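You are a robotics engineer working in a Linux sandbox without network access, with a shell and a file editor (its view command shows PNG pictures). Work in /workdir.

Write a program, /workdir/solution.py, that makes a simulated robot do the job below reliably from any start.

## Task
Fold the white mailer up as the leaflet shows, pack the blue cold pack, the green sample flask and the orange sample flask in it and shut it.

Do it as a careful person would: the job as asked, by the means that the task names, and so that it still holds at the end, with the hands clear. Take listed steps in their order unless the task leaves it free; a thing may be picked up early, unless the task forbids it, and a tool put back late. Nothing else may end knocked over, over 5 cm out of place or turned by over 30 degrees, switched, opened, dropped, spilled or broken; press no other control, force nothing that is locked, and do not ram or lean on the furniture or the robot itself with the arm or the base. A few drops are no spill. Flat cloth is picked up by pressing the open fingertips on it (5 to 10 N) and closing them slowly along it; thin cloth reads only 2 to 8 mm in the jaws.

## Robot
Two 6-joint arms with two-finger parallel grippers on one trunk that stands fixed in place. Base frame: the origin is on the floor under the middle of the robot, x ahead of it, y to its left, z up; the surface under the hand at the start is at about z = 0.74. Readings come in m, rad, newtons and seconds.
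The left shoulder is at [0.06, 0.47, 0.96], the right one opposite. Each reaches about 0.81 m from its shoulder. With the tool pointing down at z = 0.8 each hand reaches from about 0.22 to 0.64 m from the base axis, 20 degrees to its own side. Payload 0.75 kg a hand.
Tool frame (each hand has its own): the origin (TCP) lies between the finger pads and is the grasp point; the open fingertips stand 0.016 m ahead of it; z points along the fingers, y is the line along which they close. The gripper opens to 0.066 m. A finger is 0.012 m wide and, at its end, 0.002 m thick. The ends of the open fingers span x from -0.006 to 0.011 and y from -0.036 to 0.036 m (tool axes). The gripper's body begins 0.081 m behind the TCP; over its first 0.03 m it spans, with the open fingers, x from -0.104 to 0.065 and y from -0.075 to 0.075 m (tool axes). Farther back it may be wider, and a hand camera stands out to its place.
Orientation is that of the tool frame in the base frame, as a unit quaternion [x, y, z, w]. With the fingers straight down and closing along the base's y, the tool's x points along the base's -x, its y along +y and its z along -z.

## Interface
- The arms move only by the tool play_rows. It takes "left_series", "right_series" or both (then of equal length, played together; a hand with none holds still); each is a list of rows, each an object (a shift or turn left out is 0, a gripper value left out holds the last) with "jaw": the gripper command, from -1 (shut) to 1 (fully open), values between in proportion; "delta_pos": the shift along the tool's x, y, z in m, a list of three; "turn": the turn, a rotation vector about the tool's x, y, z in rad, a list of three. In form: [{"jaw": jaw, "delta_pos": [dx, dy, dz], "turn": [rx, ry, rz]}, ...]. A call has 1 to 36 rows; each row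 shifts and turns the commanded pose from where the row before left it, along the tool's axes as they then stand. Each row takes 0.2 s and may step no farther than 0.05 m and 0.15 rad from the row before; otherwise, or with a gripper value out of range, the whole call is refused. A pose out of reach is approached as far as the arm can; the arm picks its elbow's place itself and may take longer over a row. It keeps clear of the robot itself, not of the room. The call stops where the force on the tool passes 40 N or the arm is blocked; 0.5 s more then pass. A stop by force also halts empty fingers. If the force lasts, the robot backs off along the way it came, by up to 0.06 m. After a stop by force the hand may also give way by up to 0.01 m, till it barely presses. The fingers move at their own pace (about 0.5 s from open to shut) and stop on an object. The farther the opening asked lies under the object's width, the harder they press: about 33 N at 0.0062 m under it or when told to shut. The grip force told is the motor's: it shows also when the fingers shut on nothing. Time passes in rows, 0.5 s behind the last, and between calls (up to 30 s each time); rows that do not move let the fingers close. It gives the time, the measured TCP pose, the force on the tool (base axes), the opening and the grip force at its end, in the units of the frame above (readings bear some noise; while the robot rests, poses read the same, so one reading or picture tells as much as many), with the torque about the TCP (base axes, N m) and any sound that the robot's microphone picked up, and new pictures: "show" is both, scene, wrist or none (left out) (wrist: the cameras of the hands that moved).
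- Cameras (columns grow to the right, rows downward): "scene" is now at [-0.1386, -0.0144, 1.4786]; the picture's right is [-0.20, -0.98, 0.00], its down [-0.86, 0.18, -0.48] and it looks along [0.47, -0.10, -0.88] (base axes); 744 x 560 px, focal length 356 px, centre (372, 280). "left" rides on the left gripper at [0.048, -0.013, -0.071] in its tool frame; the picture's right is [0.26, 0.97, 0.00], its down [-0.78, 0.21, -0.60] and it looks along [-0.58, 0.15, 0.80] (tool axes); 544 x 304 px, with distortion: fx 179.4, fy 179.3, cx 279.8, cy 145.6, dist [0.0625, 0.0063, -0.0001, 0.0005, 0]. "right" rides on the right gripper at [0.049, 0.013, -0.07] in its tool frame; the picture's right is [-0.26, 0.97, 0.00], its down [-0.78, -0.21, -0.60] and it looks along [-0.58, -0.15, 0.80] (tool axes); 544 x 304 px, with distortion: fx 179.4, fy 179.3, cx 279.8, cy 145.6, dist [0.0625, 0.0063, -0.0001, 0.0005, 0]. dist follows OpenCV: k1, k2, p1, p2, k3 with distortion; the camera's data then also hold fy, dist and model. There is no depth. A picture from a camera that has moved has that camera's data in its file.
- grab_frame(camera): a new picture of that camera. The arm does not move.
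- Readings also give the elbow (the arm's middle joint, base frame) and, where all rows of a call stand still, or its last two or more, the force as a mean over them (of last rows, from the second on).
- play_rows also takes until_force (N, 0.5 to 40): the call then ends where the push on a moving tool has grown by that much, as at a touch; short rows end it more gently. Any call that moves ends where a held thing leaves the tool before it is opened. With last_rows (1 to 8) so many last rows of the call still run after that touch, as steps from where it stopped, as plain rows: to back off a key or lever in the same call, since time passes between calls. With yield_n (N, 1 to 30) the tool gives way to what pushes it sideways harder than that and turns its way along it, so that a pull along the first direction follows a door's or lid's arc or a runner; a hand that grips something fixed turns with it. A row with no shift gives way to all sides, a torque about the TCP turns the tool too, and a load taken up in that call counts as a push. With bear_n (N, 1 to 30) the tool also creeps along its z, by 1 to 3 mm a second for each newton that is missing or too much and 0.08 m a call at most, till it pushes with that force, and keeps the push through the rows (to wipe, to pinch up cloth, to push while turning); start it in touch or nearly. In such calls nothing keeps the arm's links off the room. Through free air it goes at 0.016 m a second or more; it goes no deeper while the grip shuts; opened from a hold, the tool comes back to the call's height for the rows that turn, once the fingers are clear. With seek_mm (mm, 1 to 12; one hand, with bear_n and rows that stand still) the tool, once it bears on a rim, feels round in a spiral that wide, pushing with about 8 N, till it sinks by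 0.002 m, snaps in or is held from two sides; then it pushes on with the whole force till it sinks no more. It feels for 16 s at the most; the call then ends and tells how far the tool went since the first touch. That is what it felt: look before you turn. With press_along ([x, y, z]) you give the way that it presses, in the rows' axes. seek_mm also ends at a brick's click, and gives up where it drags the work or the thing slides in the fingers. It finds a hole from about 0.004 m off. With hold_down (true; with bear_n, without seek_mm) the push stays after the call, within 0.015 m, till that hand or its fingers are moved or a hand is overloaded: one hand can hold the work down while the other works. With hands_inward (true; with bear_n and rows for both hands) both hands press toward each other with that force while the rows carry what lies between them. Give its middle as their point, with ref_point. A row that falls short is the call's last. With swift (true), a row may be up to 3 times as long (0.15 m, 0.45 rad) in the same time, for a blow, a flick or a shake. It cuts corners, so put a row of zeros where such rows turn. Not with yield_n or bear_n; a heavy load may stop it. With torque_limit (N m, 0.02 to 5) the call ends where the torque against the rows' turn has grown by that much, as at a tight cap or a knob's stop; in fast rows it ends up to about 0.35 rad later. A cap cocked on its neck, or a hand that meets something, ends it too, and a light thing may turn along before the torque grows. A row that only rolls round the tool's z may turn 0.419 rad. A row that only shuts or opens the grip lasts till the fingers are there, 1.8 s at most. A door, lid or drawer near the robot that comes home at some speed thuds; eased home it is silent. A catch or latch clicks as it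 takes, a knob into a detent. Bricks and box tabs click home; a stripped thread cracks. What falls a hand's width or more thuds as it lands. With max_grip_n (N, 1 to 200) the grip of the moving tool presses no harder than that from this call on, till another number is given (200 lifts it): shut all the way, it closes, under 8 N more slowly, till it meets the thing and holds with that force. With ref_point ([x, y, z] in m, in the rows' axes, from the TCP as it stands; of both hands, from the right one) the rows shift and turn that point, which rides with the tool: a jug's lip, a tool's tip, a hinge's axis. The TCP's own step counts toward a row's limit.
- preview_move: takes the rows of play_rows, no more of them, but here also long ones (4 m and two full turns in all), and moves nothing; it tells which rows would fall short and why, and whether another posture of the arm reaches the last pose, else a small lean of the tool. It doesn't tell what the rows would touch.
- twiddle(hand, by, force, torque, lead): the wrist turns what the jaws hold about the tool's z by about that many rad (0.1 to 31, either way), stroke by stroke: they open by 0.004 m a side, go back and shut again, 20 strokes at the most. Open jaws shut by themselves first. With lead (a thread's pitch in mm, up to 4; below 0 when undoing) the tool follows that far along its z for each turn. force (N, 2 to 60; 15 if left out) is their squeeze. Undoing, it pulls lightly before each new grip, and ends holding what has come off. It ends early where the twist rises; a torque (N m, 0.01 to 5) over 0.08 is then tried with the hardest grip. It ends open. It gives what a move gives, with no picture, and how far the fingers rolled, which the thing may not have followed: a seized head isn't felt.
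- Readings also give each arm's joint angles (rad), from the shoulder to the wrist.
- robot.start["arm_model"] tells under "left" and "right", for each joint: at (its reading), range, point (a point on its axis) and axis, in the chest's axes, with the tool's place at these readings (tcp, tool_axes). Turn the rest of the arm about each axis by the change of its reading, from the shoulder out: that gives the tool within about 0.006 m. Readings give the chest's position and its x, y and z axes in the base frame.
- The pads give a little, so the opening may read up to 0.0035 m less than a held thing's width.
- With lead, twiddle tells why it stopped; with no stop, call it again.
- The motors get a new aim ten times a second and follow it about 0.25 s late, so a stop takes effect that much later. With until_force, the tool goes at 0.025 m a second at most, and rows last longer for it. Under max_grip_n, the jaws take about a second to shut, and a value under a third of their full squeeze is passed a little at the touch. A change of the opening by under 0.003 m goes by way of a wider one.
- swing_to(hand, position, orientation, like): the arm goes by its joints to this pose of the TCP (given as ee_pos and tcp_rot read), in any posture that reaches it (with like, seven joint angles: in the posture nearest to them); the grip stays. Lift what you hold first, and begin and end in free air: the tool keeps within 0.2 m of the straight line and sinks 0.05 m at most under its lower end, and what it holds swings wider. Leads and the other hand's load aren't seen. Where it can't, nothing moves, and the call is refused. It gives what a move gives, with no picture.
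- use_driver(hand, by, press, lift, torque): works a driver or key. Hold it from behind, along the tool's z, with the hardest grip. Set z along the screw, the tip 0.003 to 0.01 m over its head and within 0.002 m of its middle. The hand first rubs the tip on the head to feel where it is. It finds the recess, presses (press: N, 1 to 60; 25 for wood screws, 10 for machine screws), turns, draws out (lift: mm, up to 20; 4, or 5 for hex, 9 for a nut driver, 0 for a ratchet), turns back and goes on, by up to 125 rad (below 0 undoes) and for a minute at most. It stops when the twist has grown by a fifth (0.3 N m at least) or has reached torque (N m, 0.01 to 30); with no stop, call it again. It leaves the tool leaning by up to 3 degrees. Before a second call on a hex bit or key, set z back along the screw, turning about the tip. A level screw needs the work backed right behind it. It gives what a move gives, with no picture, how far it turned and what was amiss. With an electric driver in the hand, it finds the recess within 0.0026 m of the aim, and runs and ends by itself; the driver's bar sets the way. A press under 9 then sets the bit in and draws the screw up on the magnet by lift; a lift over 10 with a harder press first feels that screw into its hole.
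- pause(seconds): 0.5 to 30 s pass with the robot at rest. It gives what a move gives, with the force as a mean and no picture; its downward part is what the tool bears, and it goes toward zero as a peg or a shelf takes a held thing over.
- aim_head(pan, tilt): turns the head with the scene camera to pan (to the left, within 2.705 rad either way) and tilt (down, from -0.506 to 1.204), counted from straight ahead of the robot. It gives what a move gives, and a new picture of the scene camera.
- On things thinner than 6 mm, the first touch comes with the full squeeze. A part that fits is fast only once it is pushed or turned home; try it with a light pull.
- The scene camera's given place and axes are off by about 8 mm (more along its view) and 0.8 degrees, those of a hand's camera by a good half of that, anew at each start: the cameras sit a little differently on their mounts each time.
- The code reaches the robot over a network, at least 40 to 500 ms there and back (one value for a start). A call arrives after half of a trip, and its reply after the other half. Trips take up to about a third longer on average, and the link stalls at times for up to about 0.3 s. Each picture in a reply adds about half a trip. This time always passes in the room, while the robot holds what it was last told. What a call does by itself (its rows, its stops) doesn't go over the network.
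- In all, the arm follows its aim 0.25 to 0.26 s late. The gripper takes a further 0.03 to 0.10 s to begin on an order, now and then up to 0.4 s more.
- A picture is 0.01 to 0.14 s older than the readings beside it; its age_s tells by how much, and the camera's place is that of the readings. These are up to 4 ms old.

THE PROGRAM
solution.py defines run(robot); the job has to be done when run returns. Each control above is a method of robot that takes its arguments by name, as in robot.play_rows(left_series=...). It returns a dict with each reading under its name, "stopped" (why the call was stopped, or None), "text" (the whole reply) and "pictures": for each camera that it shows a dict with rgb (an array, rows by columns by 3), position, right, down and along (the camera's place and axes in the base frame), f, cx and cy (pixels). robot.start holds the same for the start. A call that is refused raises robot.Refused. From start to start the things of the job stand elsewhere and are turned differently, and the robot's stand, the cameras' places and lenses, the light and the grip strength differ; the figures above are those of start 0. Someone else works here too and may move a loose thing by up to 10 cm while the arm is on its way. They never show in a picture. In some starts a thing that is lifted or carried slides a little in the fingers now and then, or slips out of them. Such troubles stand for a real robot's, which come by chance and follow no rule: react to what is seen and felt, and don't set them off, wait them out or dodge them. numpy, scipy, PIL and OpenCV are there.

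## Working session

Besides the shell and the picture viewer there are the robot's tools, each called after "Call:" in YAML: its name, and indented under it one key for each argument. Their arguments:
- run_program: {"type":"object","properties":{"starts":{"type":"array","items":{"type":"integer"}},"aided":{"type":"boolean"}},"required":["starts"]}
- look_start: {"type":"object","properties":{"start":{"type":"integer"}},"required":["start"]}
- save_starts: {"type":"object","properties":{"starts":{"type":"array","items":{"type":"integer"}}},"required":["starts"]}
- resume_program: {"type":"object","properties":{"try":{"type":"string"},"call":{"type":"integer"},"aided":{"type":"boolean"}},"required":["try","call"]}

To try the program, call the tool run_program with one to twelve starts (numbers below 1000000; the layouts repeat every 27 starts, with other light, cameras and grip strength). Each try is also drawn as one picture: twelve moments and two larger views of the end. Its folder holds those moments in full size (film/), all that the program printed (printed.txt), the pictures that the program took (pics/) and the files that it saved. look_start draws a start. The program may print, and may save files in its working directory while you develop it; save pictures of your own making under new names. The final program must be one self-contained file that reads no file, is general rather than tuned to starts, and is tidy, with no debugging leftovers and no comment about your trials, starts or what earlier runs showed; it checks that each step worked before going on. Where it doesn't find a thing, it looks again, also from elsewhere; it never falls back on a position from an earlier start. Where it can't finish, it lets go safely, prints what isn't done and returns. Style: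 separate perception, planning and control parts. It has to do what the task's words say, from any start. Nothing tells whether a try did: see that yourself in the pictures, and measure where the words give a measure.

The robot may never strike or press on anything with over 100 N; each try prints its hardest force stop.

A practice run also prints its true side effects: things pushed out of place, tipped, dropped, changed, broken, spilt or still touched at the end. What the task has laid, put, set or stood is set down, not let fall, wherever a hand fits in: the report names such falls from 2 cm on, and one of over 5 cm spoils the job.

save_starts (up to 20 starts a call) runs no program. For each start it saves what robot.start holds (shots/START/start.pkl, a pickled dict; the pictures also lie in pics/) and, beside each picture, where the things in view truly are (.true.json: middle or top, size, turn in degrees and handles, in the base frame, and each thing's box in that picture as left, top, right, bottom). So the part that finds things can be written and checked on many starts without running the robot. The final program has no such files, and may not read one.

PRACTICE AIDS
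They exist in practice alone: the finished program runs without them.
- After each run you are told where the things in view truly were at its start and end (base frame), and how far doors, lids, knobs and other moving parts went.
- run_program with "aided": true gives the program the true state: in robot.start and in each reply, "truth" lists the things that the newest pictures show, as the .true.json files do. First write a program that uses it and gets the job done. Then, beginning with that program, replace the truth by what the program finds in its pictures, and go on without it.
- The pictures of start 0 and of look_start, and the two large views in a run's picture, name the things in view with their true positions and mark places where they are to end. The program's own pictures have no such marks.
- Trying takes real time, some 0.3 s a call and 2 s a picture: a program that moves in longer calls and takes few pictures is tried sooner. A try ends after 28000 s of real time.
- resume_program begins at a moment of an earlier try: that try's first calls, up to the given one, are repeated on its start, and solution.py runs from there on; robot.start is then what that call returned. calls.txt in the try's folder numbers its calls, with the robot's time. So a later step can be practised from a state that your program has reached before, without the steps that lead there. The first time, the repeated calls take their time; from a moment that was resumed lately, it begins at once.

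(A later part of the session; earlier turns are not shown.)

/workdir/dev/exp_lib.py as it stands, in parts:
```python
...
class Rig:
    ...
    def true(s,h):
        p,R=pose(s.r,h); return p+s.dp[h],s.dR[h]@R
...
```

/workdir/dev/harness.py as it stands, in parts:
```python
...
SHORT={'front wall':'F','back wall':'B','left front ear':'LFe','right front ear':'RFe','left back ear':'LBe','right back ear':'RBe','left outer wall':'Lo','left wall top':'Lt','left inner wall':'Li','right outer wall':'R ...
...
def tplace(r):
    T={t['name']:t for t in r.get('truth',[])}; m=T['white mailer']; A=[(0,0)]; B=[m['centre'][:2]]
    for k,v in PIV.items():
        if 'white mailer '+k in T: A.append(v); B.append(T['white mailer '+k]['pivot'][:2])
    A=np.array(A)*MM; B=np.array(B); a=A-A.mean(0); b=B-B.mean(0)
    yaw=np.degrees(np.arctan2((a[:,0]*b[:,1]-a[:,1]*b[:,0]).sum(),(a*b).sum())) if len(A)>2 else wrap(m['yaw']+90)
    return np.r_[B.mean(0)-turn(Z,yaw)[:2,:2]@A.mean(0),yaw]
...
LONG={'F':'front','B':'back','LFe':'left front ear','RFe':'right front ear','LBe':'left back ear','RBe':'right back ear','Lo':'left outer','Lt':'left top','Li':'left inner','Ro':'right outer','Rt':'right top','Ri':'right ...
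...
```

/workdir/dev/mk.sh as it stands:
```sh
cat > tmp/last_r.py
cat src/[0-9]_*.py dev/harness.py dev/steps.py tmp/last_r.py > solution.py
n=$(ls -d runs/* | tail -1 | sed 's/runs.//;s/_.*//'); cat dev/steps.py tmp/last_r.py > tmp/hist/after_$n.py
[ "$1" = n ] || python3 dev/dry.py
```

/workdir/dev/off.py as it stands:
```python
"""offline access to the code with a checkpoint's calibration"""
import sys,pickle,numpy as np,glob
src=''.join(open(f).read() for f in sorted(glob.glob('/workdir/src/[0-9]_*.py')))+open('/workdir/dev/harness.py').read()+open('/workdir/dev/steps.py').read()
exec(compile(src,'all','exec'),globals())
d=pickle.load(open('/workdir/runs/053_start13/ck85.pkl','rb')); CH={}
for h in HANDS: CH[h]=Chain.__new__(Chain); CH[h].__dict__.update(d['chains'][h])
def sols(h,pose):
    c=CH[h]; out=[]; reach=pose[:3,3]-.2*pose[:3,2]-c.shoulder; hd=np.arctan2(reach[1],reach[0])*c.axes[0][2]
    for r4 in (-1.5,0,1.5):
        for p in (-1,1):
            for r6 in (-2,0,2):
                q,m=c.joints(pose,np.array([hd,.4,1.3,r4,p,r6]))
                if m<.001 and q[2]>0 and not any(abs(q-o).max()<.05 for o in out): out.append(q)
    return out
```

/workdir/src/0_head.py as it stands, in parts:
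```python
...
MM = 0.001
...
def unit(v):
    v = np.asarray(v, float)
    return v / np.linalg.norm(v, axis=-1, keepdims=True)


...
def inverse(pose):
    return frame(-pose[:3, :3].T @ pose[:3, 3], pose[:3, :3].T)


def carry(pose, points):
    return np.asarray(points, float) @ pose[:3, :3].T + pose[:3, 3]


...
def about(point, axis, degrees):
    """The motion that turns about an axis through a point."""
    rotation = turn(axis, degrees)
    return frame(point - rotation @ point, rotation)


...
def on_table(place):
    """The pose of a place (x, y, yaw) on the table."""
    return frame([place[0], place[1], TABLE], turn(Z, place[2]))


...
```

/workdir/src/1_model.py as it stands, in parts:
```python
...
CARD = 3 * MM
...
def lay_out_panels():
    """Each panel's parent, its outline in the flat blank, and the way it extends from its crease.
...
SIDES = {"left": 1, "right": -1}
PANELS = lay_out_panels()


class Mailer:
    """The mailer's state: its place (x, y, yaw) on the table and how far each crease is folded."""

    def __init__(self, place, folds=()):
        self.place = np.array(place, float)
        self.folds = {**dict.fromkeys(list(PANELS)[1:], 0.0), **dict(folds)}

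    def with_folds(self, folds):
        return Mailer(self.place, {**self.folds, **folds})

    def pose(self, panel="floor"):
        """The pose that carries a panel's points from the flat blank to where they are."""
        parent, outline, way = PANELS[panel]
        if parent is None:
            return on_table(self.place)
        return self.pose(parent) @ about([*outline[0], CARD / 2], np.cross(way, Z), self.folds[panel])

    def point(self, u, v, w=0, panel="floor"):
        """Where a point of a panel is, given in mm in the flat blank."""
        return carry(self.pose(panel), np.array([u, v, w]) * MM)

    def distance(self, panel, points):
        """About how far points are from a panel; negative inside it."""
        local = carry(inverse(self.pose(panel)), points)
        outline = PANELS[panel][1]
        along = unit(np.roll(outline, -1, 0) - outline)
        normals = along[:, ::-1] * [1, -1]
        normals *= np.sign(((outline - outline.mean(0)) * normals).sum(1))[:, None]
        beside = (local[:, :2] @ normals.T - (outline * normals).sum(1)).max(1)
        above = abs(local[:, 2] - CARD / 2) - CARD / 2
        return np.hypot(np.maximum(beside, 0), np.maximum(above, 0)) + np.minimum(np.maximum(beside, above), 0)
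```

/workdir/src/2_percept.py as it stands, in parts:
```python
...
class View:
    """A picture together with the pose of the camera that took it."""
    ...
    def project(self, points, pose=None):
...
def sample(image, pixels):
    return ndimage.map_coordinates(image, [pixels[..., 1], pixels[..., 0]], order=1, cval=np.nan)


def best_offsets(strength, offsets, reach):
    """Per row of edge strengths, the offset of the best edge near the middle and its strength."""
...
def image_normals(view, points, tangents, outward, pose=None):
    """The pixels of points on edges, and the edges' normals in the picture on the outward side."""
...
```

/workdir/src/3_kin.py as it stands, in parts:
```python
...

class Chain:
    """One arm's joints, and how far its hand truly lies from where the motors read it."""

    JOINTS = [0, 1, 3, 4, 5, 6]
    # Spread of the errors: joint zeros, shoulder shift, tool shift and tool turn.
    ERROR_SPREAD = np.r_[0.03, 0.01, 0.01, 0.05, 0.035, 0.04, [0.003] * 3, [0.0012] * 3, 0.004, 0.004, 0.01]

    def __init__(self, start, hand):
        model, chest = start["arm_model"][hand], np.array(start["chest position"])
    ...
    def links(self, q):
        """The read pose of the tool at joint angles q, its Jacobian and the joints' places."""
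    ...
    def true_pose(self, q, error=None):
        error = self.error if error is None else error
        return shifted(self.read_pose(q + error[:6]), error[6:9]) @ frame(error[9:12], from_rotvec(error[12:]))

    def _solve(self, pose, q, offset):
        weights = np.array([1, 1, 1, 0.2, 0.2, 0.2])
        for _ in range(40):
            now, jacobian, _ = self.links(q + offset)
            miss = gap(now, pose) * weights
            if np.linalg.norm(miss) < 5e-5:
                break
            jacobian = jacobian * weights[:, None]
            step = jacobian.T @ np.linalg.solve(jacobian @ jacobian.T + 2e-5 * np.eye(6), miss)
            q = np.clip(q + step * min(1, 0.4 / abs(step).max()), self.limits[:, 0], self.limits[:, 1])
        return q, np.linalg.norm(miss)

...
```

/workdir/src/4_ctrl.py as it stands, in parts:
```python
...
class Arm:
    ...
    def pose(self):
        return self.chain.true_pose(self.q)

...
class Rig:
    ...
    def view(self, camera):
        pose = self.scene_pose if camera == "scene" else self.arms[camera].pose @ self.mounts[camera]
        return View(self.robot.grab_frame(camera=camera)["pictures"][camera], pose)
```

View /workdir/tmp/leaf.png

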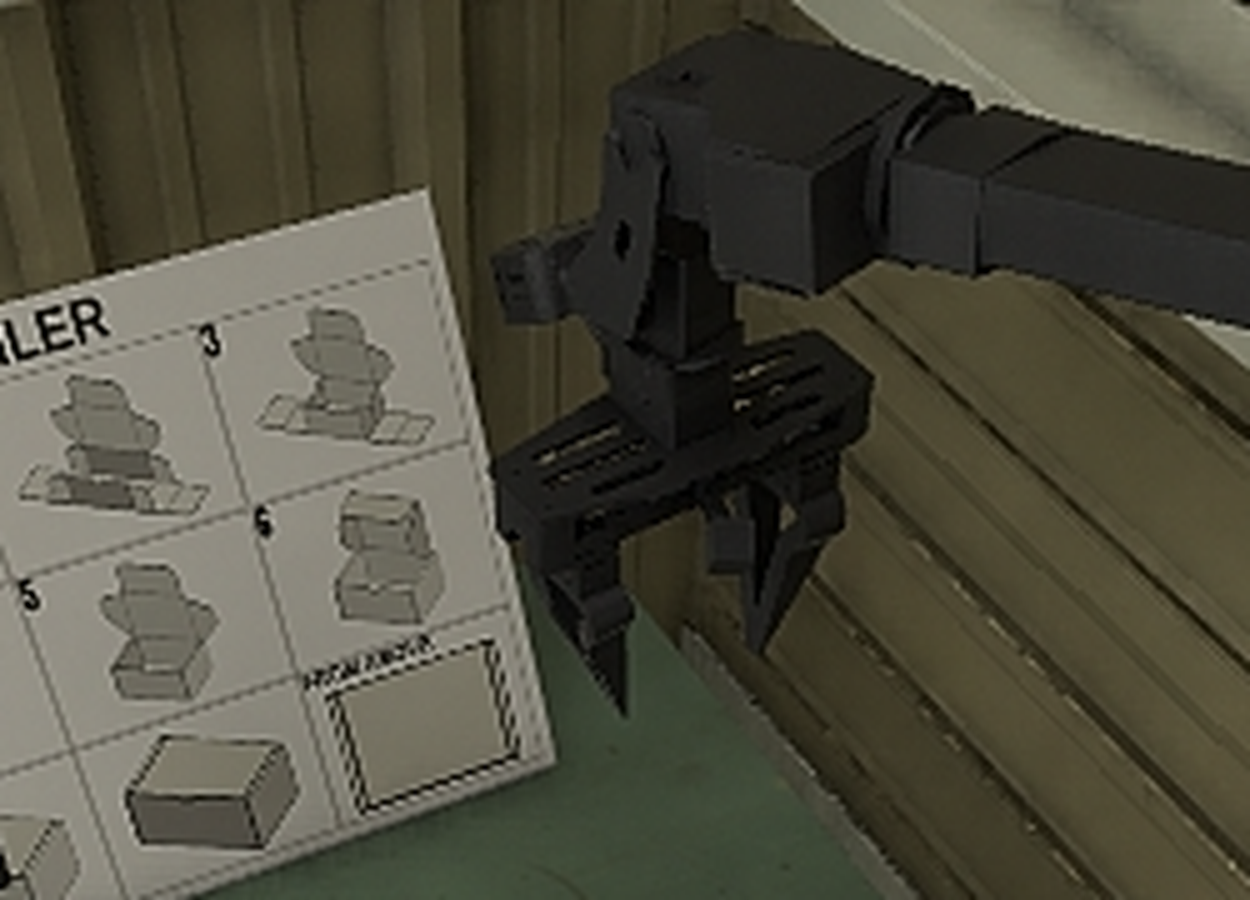

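```bash
cd /workdir; cat > tmp/m2.py <<'E'
import sys,pickle,numpy as np,cv2,glob
ims=[]
for a in sys.argv[1:]:
    r,n=a.split(':'); f=glob.glob(f'/workdir/runs/{int(r):03d}_*/shot{int(n):03d}_*.pkl')[0]; d=pickle.load(open(f,'rb')); im=d['pic']['rgb']
    im=im[100:430,150:620] if d['cam']=='scene' else cv2.resize(im,(470,330)); im=im.copy(); cv2.putText(im,a,(5,15),0,.5,(255,0,0),1); ims.append(im)
while len(ims)%3: ims.append(ims[0]*0)
cv2.imwrite('/workdir/tmp/m1.png',np.vstack([np.hstack(ims[i:i+3]) for i in range(0,len(ims),3)])[...,::-1])
E
python3 tmp/m2.py 64:54 64:83 64:107 66:132 67:165 83:224 85:256 87:316 96:503
```

```text
(no output)
```

View /workdir/tmp/m1.png

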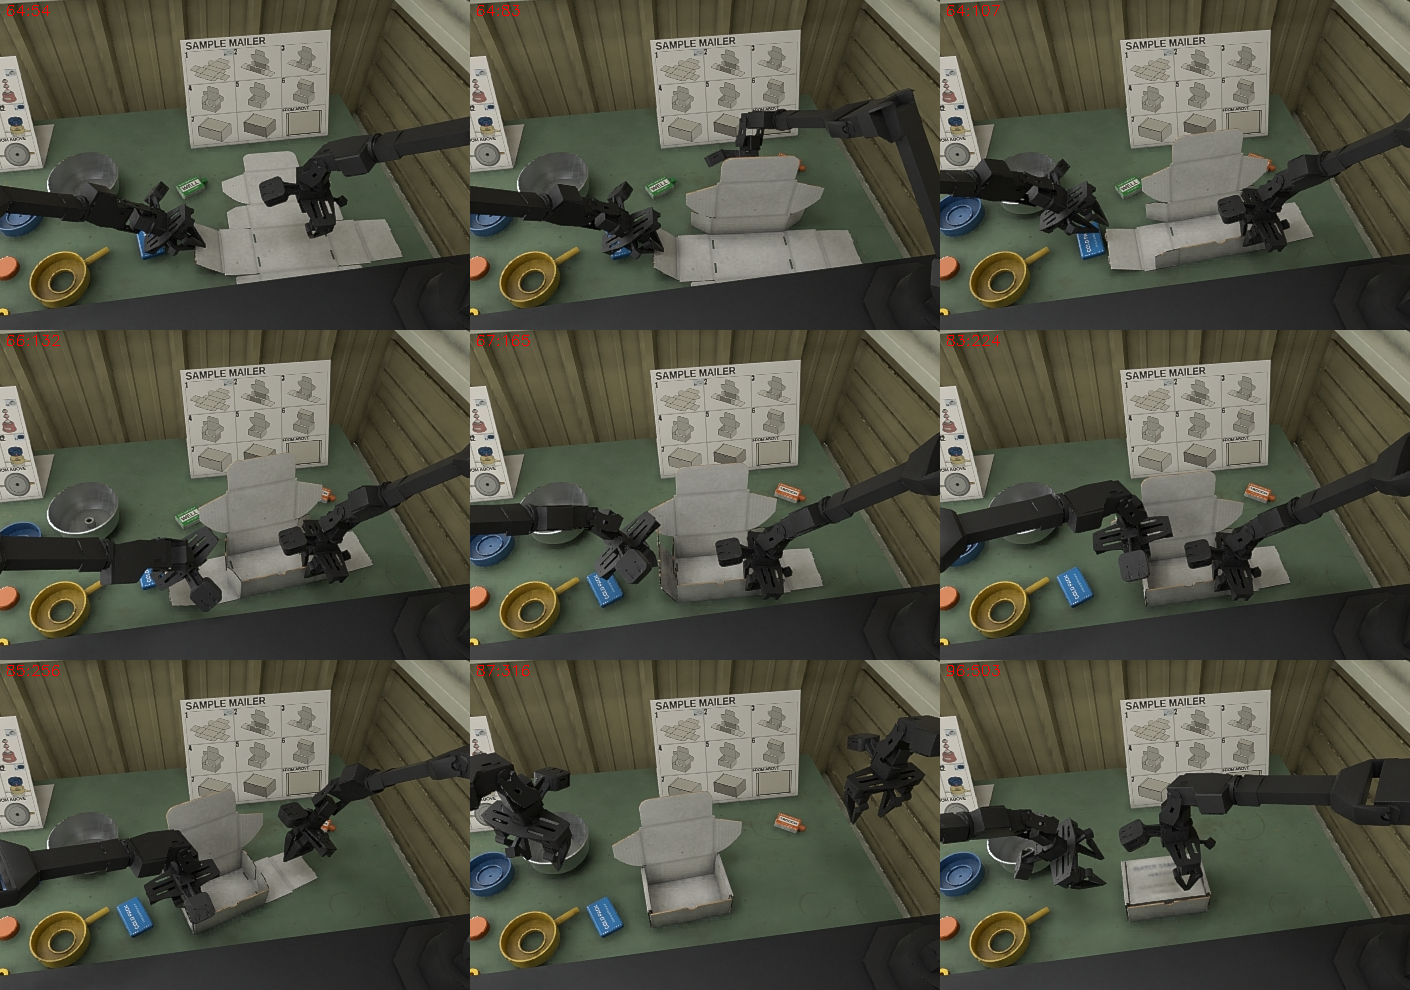

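```bash
cd /workdir; cat > dev/shots.py <<'E'
"""recorded scene shots with true states"""
import glob,pickle,os
def load(r,n):
    return pickle.load(open(glob.glob(f'/workdir/runs/{r:03d}_*/shot{n:03d}_scene.pkl')[0],'rb'))
def tfolds(rec):
    T={t['name']:t for t in rec['truth']}
    return {LONG[v]:T['white mailer '+k]['now'] for k,v in SHORT.items() if 'white mailer '+k in T}
def tpl(rec):
    T=rec['gauge']@on_table(tplace(rec)); return np.r_[T[:2,3],np.degrees(np.arctan2(T[1,0],T[0,0]))]
CHAIN=[(64,54,107),(66,108,150),(67,151,165),(80,166,196),(83,197,224),(84,225,235),(85,236,286),(87,287,316),(91,389,415),(96,416,503)]
def series():
    f={}
    for r,a,b in CHAIN:
        for p in sorted(glob.glob(f'/workdir/runs/{r:03d}_*/shot*_scene.pkl')):
            n=int(os.path.basename(p)[4:7])
            if a<=n<=b:
                rec=pickle.load(open(p,'rb')); f={**f,**tfolds(rec)}; T={t['name']:t for t in rec['truth']}
                if 'white mailer' in T: yield r,n,rec,Mailer(tpl(rec),f),T['white mailer']['tilt']
E
cat > tmp/t.py <<'E'
exec(open('/workdir/dev/off.py').read()); exec(open('/workdir/dev/shots.py').read())
np.set_printoptions(precision=2)
for r,n,rec,m,tilt in series():
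    if (r,n) not in ((66,132),(85,256),(87,316),(96,503)): continue
    v=View(rec['pic'],rec['pose']); H,W=v.rgb.shape[:2]; p=rec['pic']
    cc,rr=np.meshgrid(np.arange(W),np.arange(H)); d=np.stack([(cc+.5-p['cx'])/p['f'],(rr+.5-p['cy'])/p['f'],np.ones((H,W))],-1)@v.pose[:3,:3].T
    best=np.full((H,W),9.); idx=np.full((H,W),-1)
    for i,name in enumerate(PANELS):
        I=inverse(m.pose(name)); o=carry(I,v.pose[:3,3]); dd=d@I[:3,:3].T; t=(CARD/2-o[2])/dd[...,2]; q=carry(m.pose(name),(o+t[...,None]*dd).reshape(-1,3))
        ins=(m.distance(name,q).reshape(H,W)<-.0014)&(t>0)&(t<best); best[ins]=t[ins]; idx[ins]=i
    print(r,n)
    for i,name in enumerate(PANELS):
        k=cv2.erode((idx==i).astype(np.uint8),np.ones((3,3)))>0
        if k.sum()>30: c=v.rgb[k]; c=c[c[:,1]>=np.percentile(c[:,1],50)]; c=np.median(c,0); print('  ',name,k.sum(),c,np.log(c[[0,2]]/c[1]),end=';')
    print()
    for name,(x,y) in dict(table=(520,300),table2=(300,250),wall=(250,130),leaf=(400,175),plate=(400,420)).items(): c=v.rgb[y-2:y+3,x-2:x+3].reshape(-1,3); print('  ',name,c.mean(0),np.log(c.mean(0)[[0,2]]/c.mean(0)[1]),c.std(0)[1].round(1),end=';')
    print()
    if n in (132,316): cv2.imwrite(f'tmp/c{n}.png',cv2.resize(rec['pic']['rgb'][220:390,300:540],None,fx=3,fy=3,interpolation=cv2.INTER_CUBIC)[...,::-1])
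cv2.imwrite('tmp/m1.png',np.clip(np.hstack([cv2.imread('tmp/c132.png'),cv2.imread('tmp/c316.png')])*1.5,0,255))
E
python3 tmp/t.py
```

```text
66 132
   floor 1695 [147. 145. 137.] [ 0.01 -0.06];   front 964 [79. 80. 72.] [-0.01 -0.11];   back 1268 [124. 122. 114.] [ 0.02 -0.07];   lid 2503 [133. 131. 123.] [ 0.02 -0.06];   flap 1542 [139. 137. 130.] [ 0.01 -0.05];   left front ear 119 [138.  137.  129.5] [ 0.01 -0.06];   left wing 643 [138. 137. 130.] [ 0.01 -0.05];   left outer 1092 [144.5 143.  135. ] [ 0.01 -0.06];   left inner 1035 [111. 109.  99.] [ 0.02 -0.1 ];   right front ear 200 [37. 37. 35.] [ 0.   -0.06];   right back ear 133 [88.  86.5 76.5] [ 0.02 -0.12];   right wing 553 [131. 129. 120.] [ 0.02 -0.07];   right outer 626 [31. 31. 30.] [ 0.   -0.03];   right inner 829 [136. 134. 123.] [ 0.01 -0.09];
   table [70.72 83.72 64.56] [-0.17 -0.26] 1.1;   table2 [79.04 92.36 73.6 ] [-0.16 -0.23] 1.0;   wall [97.76 92.24 66.56] [ 0.06 -0.33] 1.7;   leaf [168.32 165.48 154.68] [ 0.02 -0.07] 0.7;   plate [48.24 48.32 49.08] [-0.    0.02] 0.9;
85 256
   floor 1794 [130. 129. 120.] [ 0.01 -0.07];   front 668 [69. 70. 59.] [-0.01 -0.17];   back 1001 [86. 84. 77.] [ 0.02 -0.09];   lid 2264 [109. 108. 100.] [ 0.01 -0.08];   flap 1449 [123. 122. 113.] [ 0.01 -0.08];   left wing 588 [35. 35. 32.] [ 0.   -0.09];   left outer 73 [96. 95. 90.] [ 0.01 -0.05];   right front ear 67 [117. 116. 108.] [ 0.01 -0.07];   right back ear 147 [108. 107.  99.] [ 0.01 -0.08];   right wing 479 [110.5 109.  101. ] [ 0.01 -0.08];   right outer 604 [142. 141. 132.] [ 0.01 -0.07];   right inner 750 [139. 137. 128.] [ 0.01 -0.07];
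   table [67.72 80.16 61.8 ] [-0.17 -0.26] 0.9;   table2 [78.4  91.84 72.76] [-0.16 -0.23] 1.0;   wall [97.76 91.56 66.2 ] [ 0.07 -0.32] 1.7;   leaf [165.92 163.04 152.44] [ 0.02 -0.07] 1.0;   plate [48.84 49.2  49.36] [-0.01  0.  ] 0.8;
87 316
   floor 1800 [153. 151. 143.] [ 0.01 -0.05];   front 806 [84. 84. 73.] [ 0.   -0.14];   back 1146 [128. 126. 117.] [ 0.02 -0.07];   lid 2414 [138. 137. 129.] [ 0.01 -0.06];   flap 1541 [141. 140. 132.] [ 0.01 -0.06];   left wing 612 [136. 136. 127.] [ 0.   -0.07];   right wing 548 [133. 132. 124.] [ 0.01 -0.06];   right inner 153 [135.  134.  125.5] [ 0.01 -0.07];
   table [62.68 74.08 56.32] [-0.17 -0.27] 0.8;   table2 [77.6  90.32 71.56] [-0.15 -0.23] 1.0;   wall [97.8  92.08 66.8 ] [ 0.06 -0.32] 2.0;   leaf [168.36 165.48 155.16] [ 0.02 -0.06] 0.7;   plate [49.04 49.28 49.64] [-0.    0.01] 0.6;
96 503
   front 818 [90. 89. 80.] [ 0.01 -0.11];   lid 2639 [153. 152. 144.] [ 0.01 -0.05];   flap 145 [92.5 91.5 84.5] [ 0.01 -0.08];
   table [73.88 87.64 67.56] [-0.17 -0.26] 0.9;   table2 [78.32 91.2  72.08] [-0.15 -0.24] 1.1;   wall [97.48 92.16 66.68] [ 0.06 -0.32] 1.7;   leaf [170.16 167.56 156.64] [ 0.02 -0.07] 0.7;   plate [49.92 50.24 50.76] [-0.01  0.01] 0.9;[ WARN:0@8.224] global loadsave.cpp:1063 imwrite_ Unsupported depth image for selected encoder is fallbacked to CV_8U.
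```

View /workdir/tmp/m1.png

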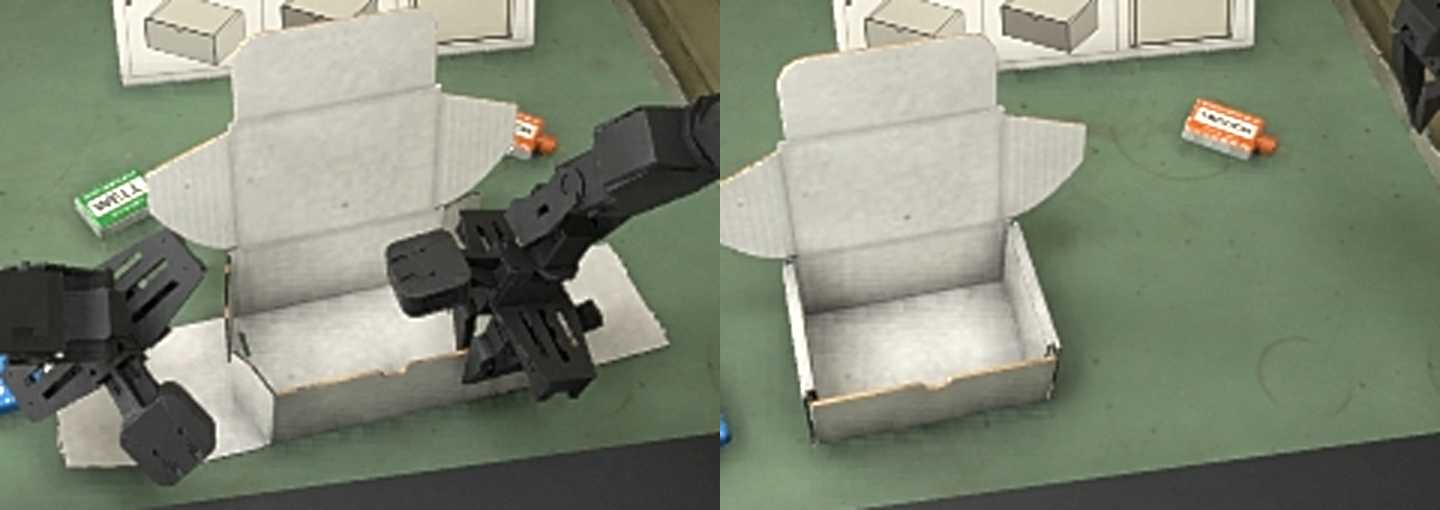

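```bash
cd /workdir; mkdir -p old; cp -r src dev old/; cat > tmp/ed.py <<'E'
import re
def sub(f,a,b,n=1):
    s=open(f).read(); assert s.count(a)>=1,(f,a); assert n==0 or s.count(a)==n,(f,a,s.count(a)); open(f,'w').write(s.replace(a,b))
def cut(f,a,b,new):
    """replace from marker a up to (not including) marker b"""
    s=open(f).read(); i=s.index(a); j=len(s) if b is None else s.index(b,i+1); open(f,'w').write(s[:i]+new+s[j:])
E
python3 - <<'E'
exec(open('/workdir/tmp/ed.py').read())
f='/workdir/src/1_model.py'
cut(f,'class Mailer:','    def point(','''class Mailer:
    """The mailer's state: its place (x, y, yaw) on the table and how far each crease is folded."""

    def __init__(self, place, folds=()):
        self.place = np.array(place, float)
        self.folds = {**dict.fromkeys(list(PANELS)[1:], 0.0), **dict(folds)}
        self._poses = {"floor": on_table(self.place)}

    def with_folds(self, folds):
        return Mailer(self.place, {**self.folds, **folds})

    def at(self, place):
        return Mailer(place, self.folds)

    def pose(self, panel="floor"):
        """The pose that carries a panel's points from the flat blank to where they are."""
        if panel not in self._poses:
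            parent, outline, way = PANELS[panel]
            crease = about(np.r_[outline[0], CARD / 2], np.array([way[1], -way[0], 0]), self.folds[panel])
            self._poses[panel] = self.pose(parent) @ crease
        return self._poses[panel]

    def corners(self, panel):
        outline = PANELS[panel][1]
        return carry(self.pose(panel), np.c_[outline, np.full(len(outline), CARD / 2)])

''')
sub(f,'''        outline = PANELS[panel][1]
        along = unit(np.roll(outline, -1, 0) - outline)
        normals = along[:, ::-1] * [1, -1]
        normals *= np.sign(((outline - outline.mean(0)) * normals).sum(1))[:, None]
        beside = (local[:, :2] @ normals.T - (outline * normals).sum(1)).max(1)
        above = abs(local[:, 2] - CARD / 2) - CARD / 2
        return np.hypot(np.maximum(beside, 0), np.maximum(above, 0)) + np.minimum(np.maximum(beside, above), 0)
''','''        beside, above = beyond_outline(panel, local), abs(local[:, 2] - CARD / 2) - CARD / 2
        return np.hypot(np.maximum(beside, 0), np.maximum(above, 0)) + np.minimum(np.maximum(beside, above), 0)

    def first_hits(self, eye, points):
        """Per point, how far along the ray from the eye to it a panel is first met: 1 is at the point."""
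        nearest = np.full(len(points), np.inf)
        for panel in PANELS:
            to_panel = inverse(self.pose(panel))
            start = carry(to_panel, eye)
            rays = carry(to_panel, points) - start
            share = (CARD / 2 - start[2]) / (rays[:, 2] + 1e-12)
            hit = (share > 0) & (beyond_outline(panel, start + share[:, None] * rays) < 0)
            nearest = np.where(hit, np.minimum(nearest, share), nearest)
        return nearest
''')
sub(f,'''PANELS = lay_out_panels()

''','''PANELS = lay_out_panels()


def outward_normals(outline):
    normals = unit(np.roll(outline, -1, 0) - outline)[:, ::-1] * [1, -1]
    return normals * np.sign(((outline - outline.mean(0)) * normals).sum(1))[:, None]


NORMALS = {panel: outward_normals(outline) for panel, (_, outline, _) in PANELS.items()}


def beyond_outline(panel, points):
    """How far points of the flat blank lie outside a panel's outline."""
    return (points[:, :2] @ NORMALS[panel].T - (PANELS[panel][1] * NORMALS[panel]).sum(1)).max(1)


def rim_points(panel, spacing=6 * MM):
    """Points along a panel's outline in the flat blank, with the outline's outward normals."""
    outline, points, normals = PANELS[panel][1], [], []
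    for start, end, normal in zip(outline, np.roll(outline, -1, 0), NORMALS[panel]):
        count = int(np.linalg.norm(end - start) // spacing)
        points += [[*(start + (i + 0.5) / count * (end - start)), CARD / 2] for i in range(count)]
        normals += [[*normal, 0]] * count
    return np.array(points), np.array(normals)


RIMS = {panel: rim_points(panel) for panel in PANELS}

''')
f='/workdir/src/3_kin.py'
sub(f,'''class Chain:''','''def block(xs, ys, depths):
    """The corners of a block in the tool's frame, given in mm and by depth behind the fingertips."""
    return np.array([[x, y, 17 - depth] for x in xs for y in ys for depth in depths]) * MM


FINGER = np.vstack([block((-1, 9), (0, 2.4), [0]), block((-27, 27), (0, 28), [64, 89])])
HAND_PARTS = [block((-23, 23), (-75, 75), (89, 117)), block((40, 63), (-25, 25), (87, 107)),
              block((-120, -23), (-25, 25), (107, 152)), block((-32, 32), (-32, 32), (117, 240))]


def hand_parts(pose, width):
    """The corners of the convex parts of a hand."""
    finger = FINGER + max(width, 0) / 2 * Y
    return [carry(pose, part) for part in (finger, finger * [1, -1, 1], *HAND_PARTS)]


class Chain:''')
sub(f,'''    def _solve(''','''    def parts(self, q, width):
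        """The corners of convex bodies that cover the arm and its hand."""
        pose, points = self.true_pose(q), self.links(q + self.error[:6])[2]
        bones = [points[1], points[2], points[4], carry(pose, [0, 0, -0.16])]
        girth = 0.05 * np.vstack([np.eye(3), -np.eye(3), unit(block((-1, 1), (-1, 1), (16, 18)))])
        return hand_parts(pose, width) + [np.vstack([a + girth, b + girth]) for a, b in zip(bones, bones[1:])]

    def _solve(''')
E
cat > src/2b_track.py <<'E'


# The robot's own plate, which hides the near edge of the table.
PLATE = np.array([[x, y, 0.83] for x in (0.0, 0.172) for y in (-0.6, 0.6)])


def cover(view, bodies):
    """The mask of the pixels that convex bodies cover."""
    mask = np.zeros(view.pale.shape, np.uint8)
    for corners in bodies:
        pixels = np.int32(np.clip(view.project(corners), -4000, 4000) * 8)
        cv2.fillConvexPoly(mask, cv2.convexHull(pixels), 1, cv2.LINE_8, 3)
    return mask


def silhouette(view, mailer):
    return cover(view, [mailer.corners(panel) for panel in PANELS])


def grown(mask, pixels):
    """A mask grown by some pixels, or shrunk if they are negative."""
    disc = cv2.getStructuringElement(cv2.MORPH_ELLIPSE, (2 * abs(pixels) + 1,) * 2)
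    return (cv2.dilate if pixels > 0 else cv2.erode)(np.uint8(mask), disc) > 0


def tints(view):
    """Red and blue against green, which shading leaves alone."""
    soft = np.log(cv2.GaussianBlur(view.rgb, (0, 0), 0.9) + 3)
    return soft[..., ::2] - soft[..., 1:2]


class Tracker:
    """Follows the mailer's place and folds in the scene camera's pictures."""

    def __init__(self, view, blank, arms):
        """Learn the colours of card and table from a view of the flat blank."""
        hidden, inside = self.hidden(view, arms), silhouette(view, blank)
        card, table = grown(inside, -3) & ~hidden, grown(inside, 14) & ~grown(inside, 5) & ~hidden
        self.white = np.median(view.rgb[card], 0)
        self.card_tint, self.table_tint = (np.median(tints(view)[where], 0) for where in (card, table))
        self.clutter = np.zeros_like(hidden)
        self.clutter = grown(grown(self.evidence(view, arms) > 0.5, -1) & ~grown(inside, 6), 5)

    @staticmethod
    def hidden(view, arms):
        return grown(cover(view, [PLATE, *arms]), 2)

    def evidence(self, view, arms):
        """Per pixel 1 for card, -1 for something else and 0 where it cannot be told."""
        off = np.linalg.norm(tints(view) - self.card_tint, axis=-1) / np.linalg.norm(self.table_tint - self.card_tint)
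        evidence = np.clip((0.62 - off) / 0.2, -1, 1)
        dark = view.rgb.max(2) < 0.33 * self.white.max()
        return np.where(self.hidden(view, arms) | self.clutter | dark, 0, evidence).astype(np.float32)

    def locate(self, view, arms, guess, doubts):
        """The mailer as the view shows it, and the share of the card that this leaves unexplained.

        doubts tells how far the guess may be off: in mm under "place", else in degrees by crease.
        """
        evidence, creases = self.evidence(view, arms), list(guess.folds)
        slack = doubts.get("place", 6)
        spread = np.array([slack * MM, slack * MM, slack / 2.5] + [doubts.get(crease, 1.2) for crease in creases])
        first = np.r_[guess.place, [guess.folds[crease] for crease in creases]]

        def build(state):
            return Mailer(state[:3], zip(creases, state[3:]))

        def score(state):
            inside = evidence[silhouette(view, build(state)) > 0].sum()
            return inside - 8 * np.square((state - first) / spread).sum()

        state = self._climb(score, first, spread, spread > np.r_[3 * MM, 3 * MM, 1, [4] * len(creases)])
        for reach in (4, 2.5, 2):
            state = self._fit_rims(view, evidence, build, state, first, spread, reach)
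        mailer = build(state)
        return mailer, self.misfit(evidence, silhouette(view, mailer))

    @staticmethod
    def misfit(evidence, inside):
        missing = (evidence[grown(inside, -2)] < -0.5).sum()
        extra = (grown(evidence > 0.5, -1) & grown(inside, 25) & ~grown(inside, 2)).sum()
        return (missing + extra) / max((evidence[inside > 0] > 0.5).sum(), 1)

    @staticmethod
    def _climb(score, state, spread, free):
        """Try steps of each free value in turn, ever finer, and keep what scores best."""
        best = score(state)
        for steps in ((0.5, 1, 1.5, 2, 2.5), (0.25, 0.5, 1), (0.12, 0.25, 0.5), (0.06, 0.12)):
            for axis in np.diag(spread)[free]:
                trials = [state + sign * step * axis for step in steps for sign in (1, -1)]
                scores = [score(trial) for trial in trials]
                if max(scores) > best:
                    best, state = max(scores), trials[np.argmax(scores)]
        return state

    def _fit_rims(self, view, evidence, build, state, first, spread, reach):
        """Move the state so that the panels' visible rims fall on the picture's edges."""
        mailer, eye = build(state), view.pose[:3, 3]
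        facing = {panel: np.sign(carry(inverse(mailer.pose(panel)), eye)[2]) for panel in PANELS}

        def rims(mailer, lift=1.0):
            return np.vstack([carry(mailer.pose(panel), RIMS[panel][0] + lift * facing[panel] * CARD / 2 * Z)
                              for panel in PANELS])

        outward = np.vstack([RIMS[panel][1] @ mailer.pose(panel)[:3, :3].T for panel in PANELS])
        upward = np.vstack([np.tile(mailer.pose(panel)[:3, 2], (len(RIMS[panel][0]), 1)) for panel in PANELS])
        points, tangents = rims(mailer), np.cross(outward, upward)
        pixels, normals = image_normals(view, points, tangents, outward)
        away = unit(np.cross(tangents, points - eye))
        away *= np.sign((away * outward).sum(1))[:, None]
        facing_us = abs((unit(points - eye) * upward).sum(1)) > 0.12
        visible = (mailer.first_hits(eye, points - 5 * MM * away) > 0.96) & (mailer.first_hits(eye, points) > 0.992)
        behind = np.minimum(*(mailer.first_hits(eye, points + step * MM * away) for step in (5, 11)))

        offsets = np.arange(-reach - 3, reach + 3.1, 0.5)
        lines = pixels[:, None] + offsets[:, None] * normals[:, None]
        pale, kind = sample(view.pale, lines), np.nan_to_num(sample(evidence, lines))
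        drop = np.nan_to_num(pale[:, 4:-8] - pale[:, 8:-4])
        on_card, beyond = kind[:, :-12] > 0.3, kind[:, 12:]
        alone = np.isinf(behind)
        strength = np.where(alone[:, None], drop * (beyond < -0.3), abs(drop) * (beyond > 0.3)) * on_card
        offset, strength = best_offsets(strength, offsets[6:-6], reach)
        trust = np.where(alone, 1, 0.4 * (behind > 1.012)) * (visible & facing_us & (strength > 0.06 * self.white.min()))
        edges, lift = pixels + offset[:, None] * normals, np.where(alone, 1, 0)[:, None]

        def misses(state):
            mailer = build(state)
            return ((edges - view.project(lift * rims(mailer) + (1 - lift) * rims(mailer, 0))) * normals).sum(1)

        slopes = np.stack([misses(state) - misses(state + step) for step in np.diag(spread) * 0.01], 1) * 100
        for _ in range(4):
            miss = misses(state)
            weight = trust / (max(0.5, reach / 4) ** 2 + miss ** 2) / 4
            pull = slopes.T @ (weight * miss) - (state - first) / spread
            state = state + spread * np.linalg.solve(slopes.T @ (weight[:, None] * slopes) + np.eye(len(state)), pull)
        self.debug = edges, trust, alone, pixels
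        return state
E
sed -i 's#src/\[0-9\]_\*.py#src/[0-9]*_*.py#' dev/off.py dev/mk.sh; mv src/2_percept.py src/2a_percept.py
cat > tmp/t.py <<'E'
exec(open('/workdir/dev/off.py').read()); exec(open('/workdir/dev/shots.py').read())
import time
def arms(rec): return [p for h,(P,w,q) in rec['arms'].items() for p in CH[h].parts(q,w)]
rec=pickle.load(open('/workdir/runs/053_start13/shot026_scene.pkl','rb')); T=Tracker(View(rec['pic'],rec['pose']),Mailer(tpl(rec)),arms(rec))
rng=np.random.default_rng(0); ims=[]; E=[]
for i,(r,n,rec,m,tilt) in enumerate(series()):
    if tilt>2 or i%4: continue
    v=View(rec['pic'],rec['pose']); D={'place':8,'back':5,'front':3,'lid':3,'left wing':6,'left outer':5,'left inner':8,'right outer':5,'right inner':5}
    g=Mailer(m.place+rng.normal(0,1,3)*[.008,.008,3],{k:x+rng.normal()*D.get(k,1) for k,x in m.folds.items()})
    t=time.time(); e,mis=T.locate(v,arms(rec),g,D); d=(e.place-m.place)*[1e3,1e3,1]; E.append(d)
    print(r,n,d,f'mis {mis:.3f}',' '.join(f'{k}:{e.folds[k]-x:.0f}' for k,x in m.folds.items() if abs(e.folds[k]-x)>4),f'{time.time()-t:.1f}s')
    if len(E)%5==1:
        ev=T.evidence(v,arms(rec)); im=np.clip(v.rgb*1.3+(ev==0)[...,None]*[0,0,50],0,255).astype(np.uint8); im=cv2.resize(im[190:410,280:560],None,fx=2,fy=2)
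        for p,tr,al in zip(*T.debug[:3]):
            if tr: cv2.circle(im,tuple(np.int32((p+.5-[280,190])*2)),1,(255,0,0) if al else (255,255,0),-1)
        ims.append(im)
print(np.mean(E,0),np.std(E,0)); ims=(ims+[ims[0]*0]*6)[:6]
cv2.imwrite('tmp/m1.png',np.vstack([np.hstack(ims[i:i+3]) for i in (0,3)])[...,::-1])
E
python3 tmp/t.py
```

```text
64 54 [-0.3 -0.5  0.3] mis 0.000  2.0s
64 71 [-0.9 -0.1  0.3] mis 0.004  2.0s
64 79 [-0.5 -0.7  0.4] mis 0.000 front:5 left wing:15 2.2s
66 108 [ 0.9 -0.7  0.2] mis 0.000 back:-4 lid:5 left wing:4 2.1s
66 116 [ 0.6 -0.1  0.2] mis 0.000  1.8s
66 124 [ 1.9 -0.4 -0.2] mis 0.000 left outer:-6 left inner:6 1.7s
66 132 [ 1.  -0.6  0.3] mis 0.000 right inner:4 1.6s
66 140 [ 2.8 -3.7 -0.6] mis 0.000 lid:-5 left wing:-5 1.8s
66 148 [ 2.1 -1.5 -0.2] mis 0.139 back:4 left outer:-5 left inner:13 1.8s
67 155 [ 1.6 -1.6 -0.3] mis 0.000  1.9s
67 163 [ 1.1  0.7 -0.5] mis 0.001 lid:4 left inner:-13 1.9s
80 170 [ 0.3  0.5 -0.4] mis 0.022 left outer:16 left inner:-17 1.3s
80 178 [ 1.1 -0.1 -0.5] mis 0.001 left inner:7 1.1s
80 186 [ 1.1  0.2 -0.4] mis 0.002 left wing:-4 left inner:19 1.2s
80 194 [ 0.7 -0.1 -0.4] mis 0.003 left inner:-10 right inner:-8 1.4s
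83 201 [ 0.7 -0.6 -0.6] mis 0.003 left wing:-6 right outer:6 right inner:-13 1.9s
83 209 [ 0.2 -0.4 -0.1] mis 0.003 left wing:-7 left outer:5 left inner:-6 1.9s
83 218 [ 1.1 -0.9 -0. ] mis 0.002  1.8s
84 231 [ 1.   0.3 -0.7] mis 0.002 left wing:12 left inner:12 right inner:-5 1.8s
85 238 [ 1.1  0.6 -0.6] mis 0.000 left inner:11 1.2s
85 246 [-0.1  0.8 -0.8] mis 0.003  1.1s
85 254 [-0.2 -1.1  0. ] mis 0.002 lid:-4 left inner:9 1.2s
85 270 [ 0.7  0.2 -0.9] mis 0.000 left outer:5 left inner:16 right inner:-6 1.2s
85 278 [ 0.7 -0.7  0.1] mis 0.002 right inner:-4 1.1s
85 286 [0.7 0.5 0.1] mis 0.001 left outer:-4 1.8s
87 314 [ 0.7 -1.8  1.1] mis 0.000 front:-13 left wing:-4 left outer:-6 1.8s
91 398 [ 2.5  0.4 -0.4] mis 0.145  1.8s
91 409 [ 1.3 -0.2 -0. ] mis 0.261 lid:-5 1.8s
96 418 [1.3 0.4 0. ] mis 0.170 left inner:6 right outer:4 right inner:4 1.8s
96 426 [ 1.  -0.2  0.3] mis 0.134 left inner:12 1.8s
96 434 [ 0.8 -0.3 -0.4] mis 0.155 right inner:-5 1.8s
96 442 [ 1.3 -0.6 -0.3] mis 0.152 left wing:-6 left inner:-11 1.3s
96 450 [ 1.  -1.4  0.1] mis 0.162 left wing:-5 left inner:7 1.2s
96 462 [1.5 1.3 0.8] mis 0.155 right inner:-11 1.2s
96 470 [ 1.  -3.1 -0.2] mis 0.270 left inner:-6 1.1s
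96 478 [ 1.7 -0.2  0.2] mis 0.198 left wing:-6 left outer:6 1.2s
96 486 [ 0.2 -0.2  0.4] mis 0.122 left wing:10 left outer:6 right outer:6 right inner:-13 1.2s
96 496 [ 0.4 -1.3 -0.6] mis 0.005 left wing:7 left inner:-16 1.4s
[ 0.9 -0.5 -0.1] [0.8 1.  0.4]
```

View /workdir/tmp/m1.png

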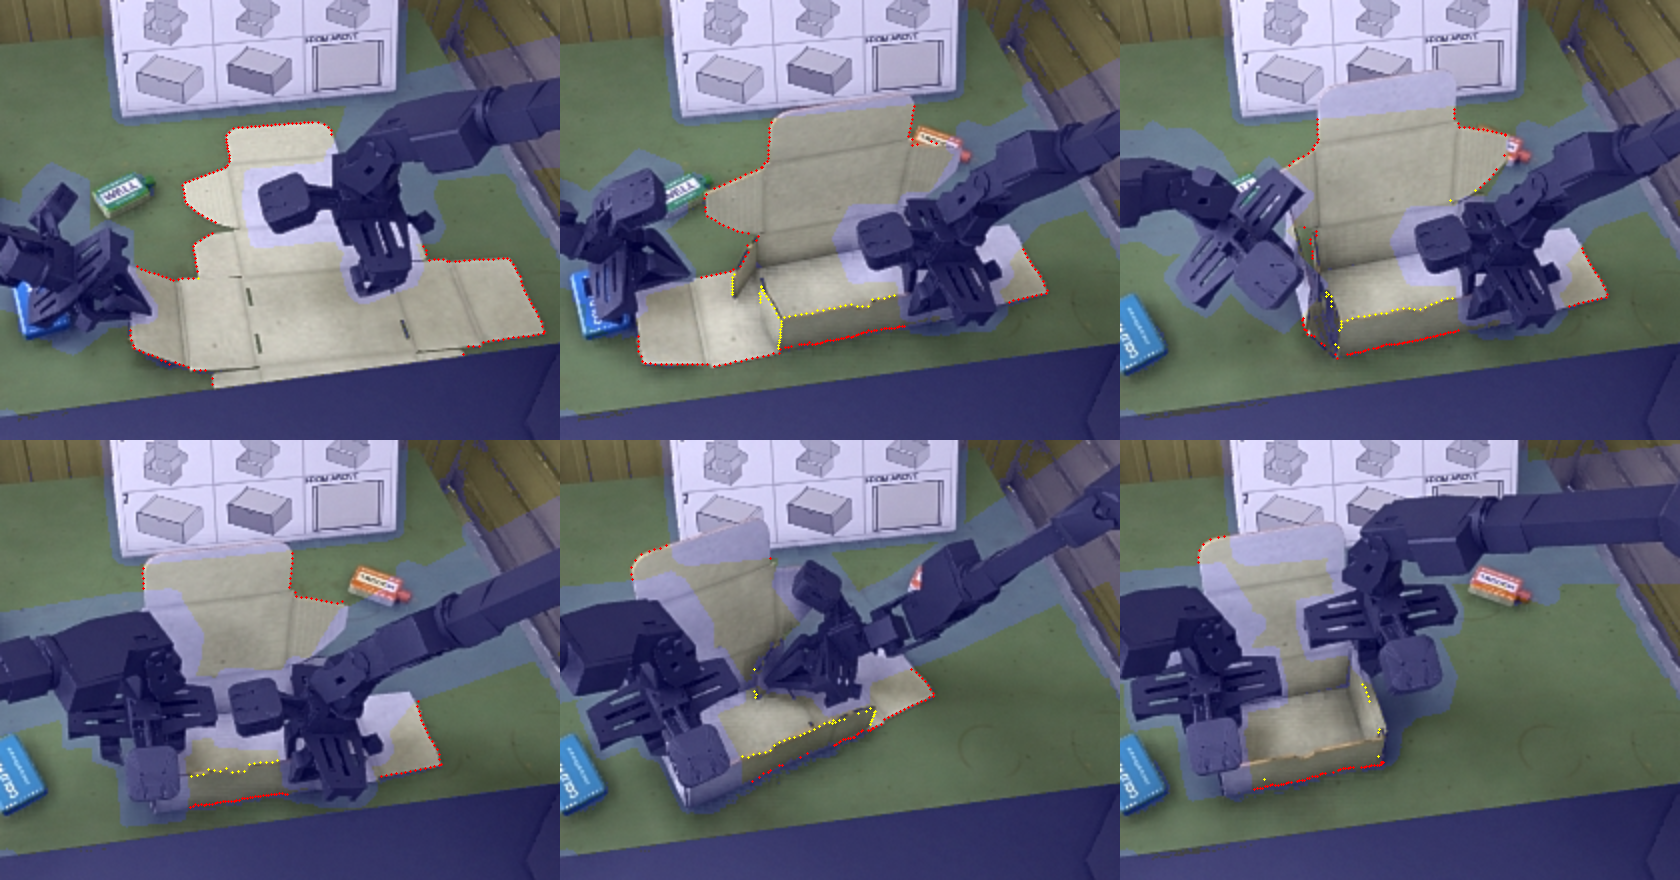

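```bash
cd /workdir; ls runs/08[89]*/shot*_[lr]*.pkl runs/09[01]*/shot*_[lr]*.pkl | sed 's/runs.//;s/_start13.shot/:/;s/.pkl//' | tr '\n' ' '; python3 - <<'E'
import json,pickle,cv2,numpy as np,glob
T=json.load(open(glob.glob('/workdir/shots/13/**/*scene*.true.json',recursive=True)[0]))
T=T if isinstance(T,list) else T[list(T)[0]]
for t in T:
    if any(k in t['name'] for k in ('flask','cold')): print(t)
ims=[]
fs=sorted(glob.glob('/workdir/runs/09[01]*/shot*_[lr]*.pkl'))
for f in fs[:1]+fs[2:3]+fs[4:8]:
    ims.append(pickle.load(open(f,'rb'))['pic']['rgb'])
ims=(ims+[ims[0]*0]*6)[:6]
cv2.imwrite('/workdir/tmp/m1.png',np.vstack([np.hstack(ims[i:i+3]) for i in (0,3)])[...,::-1])
E
```

```text
088:352_right 089:325_left 089:338_left 089:342_left 090:327_left 090:335_left 090:339_right 090:350_right 090:357_left 090:364_left 090:368_right 090:382_right 091:392_right 091:405_right 091:410_right Traceback (most recent call last):
  File "<stdin>", line 4, in <module>
TypeError: 'float' object is not iterable
```

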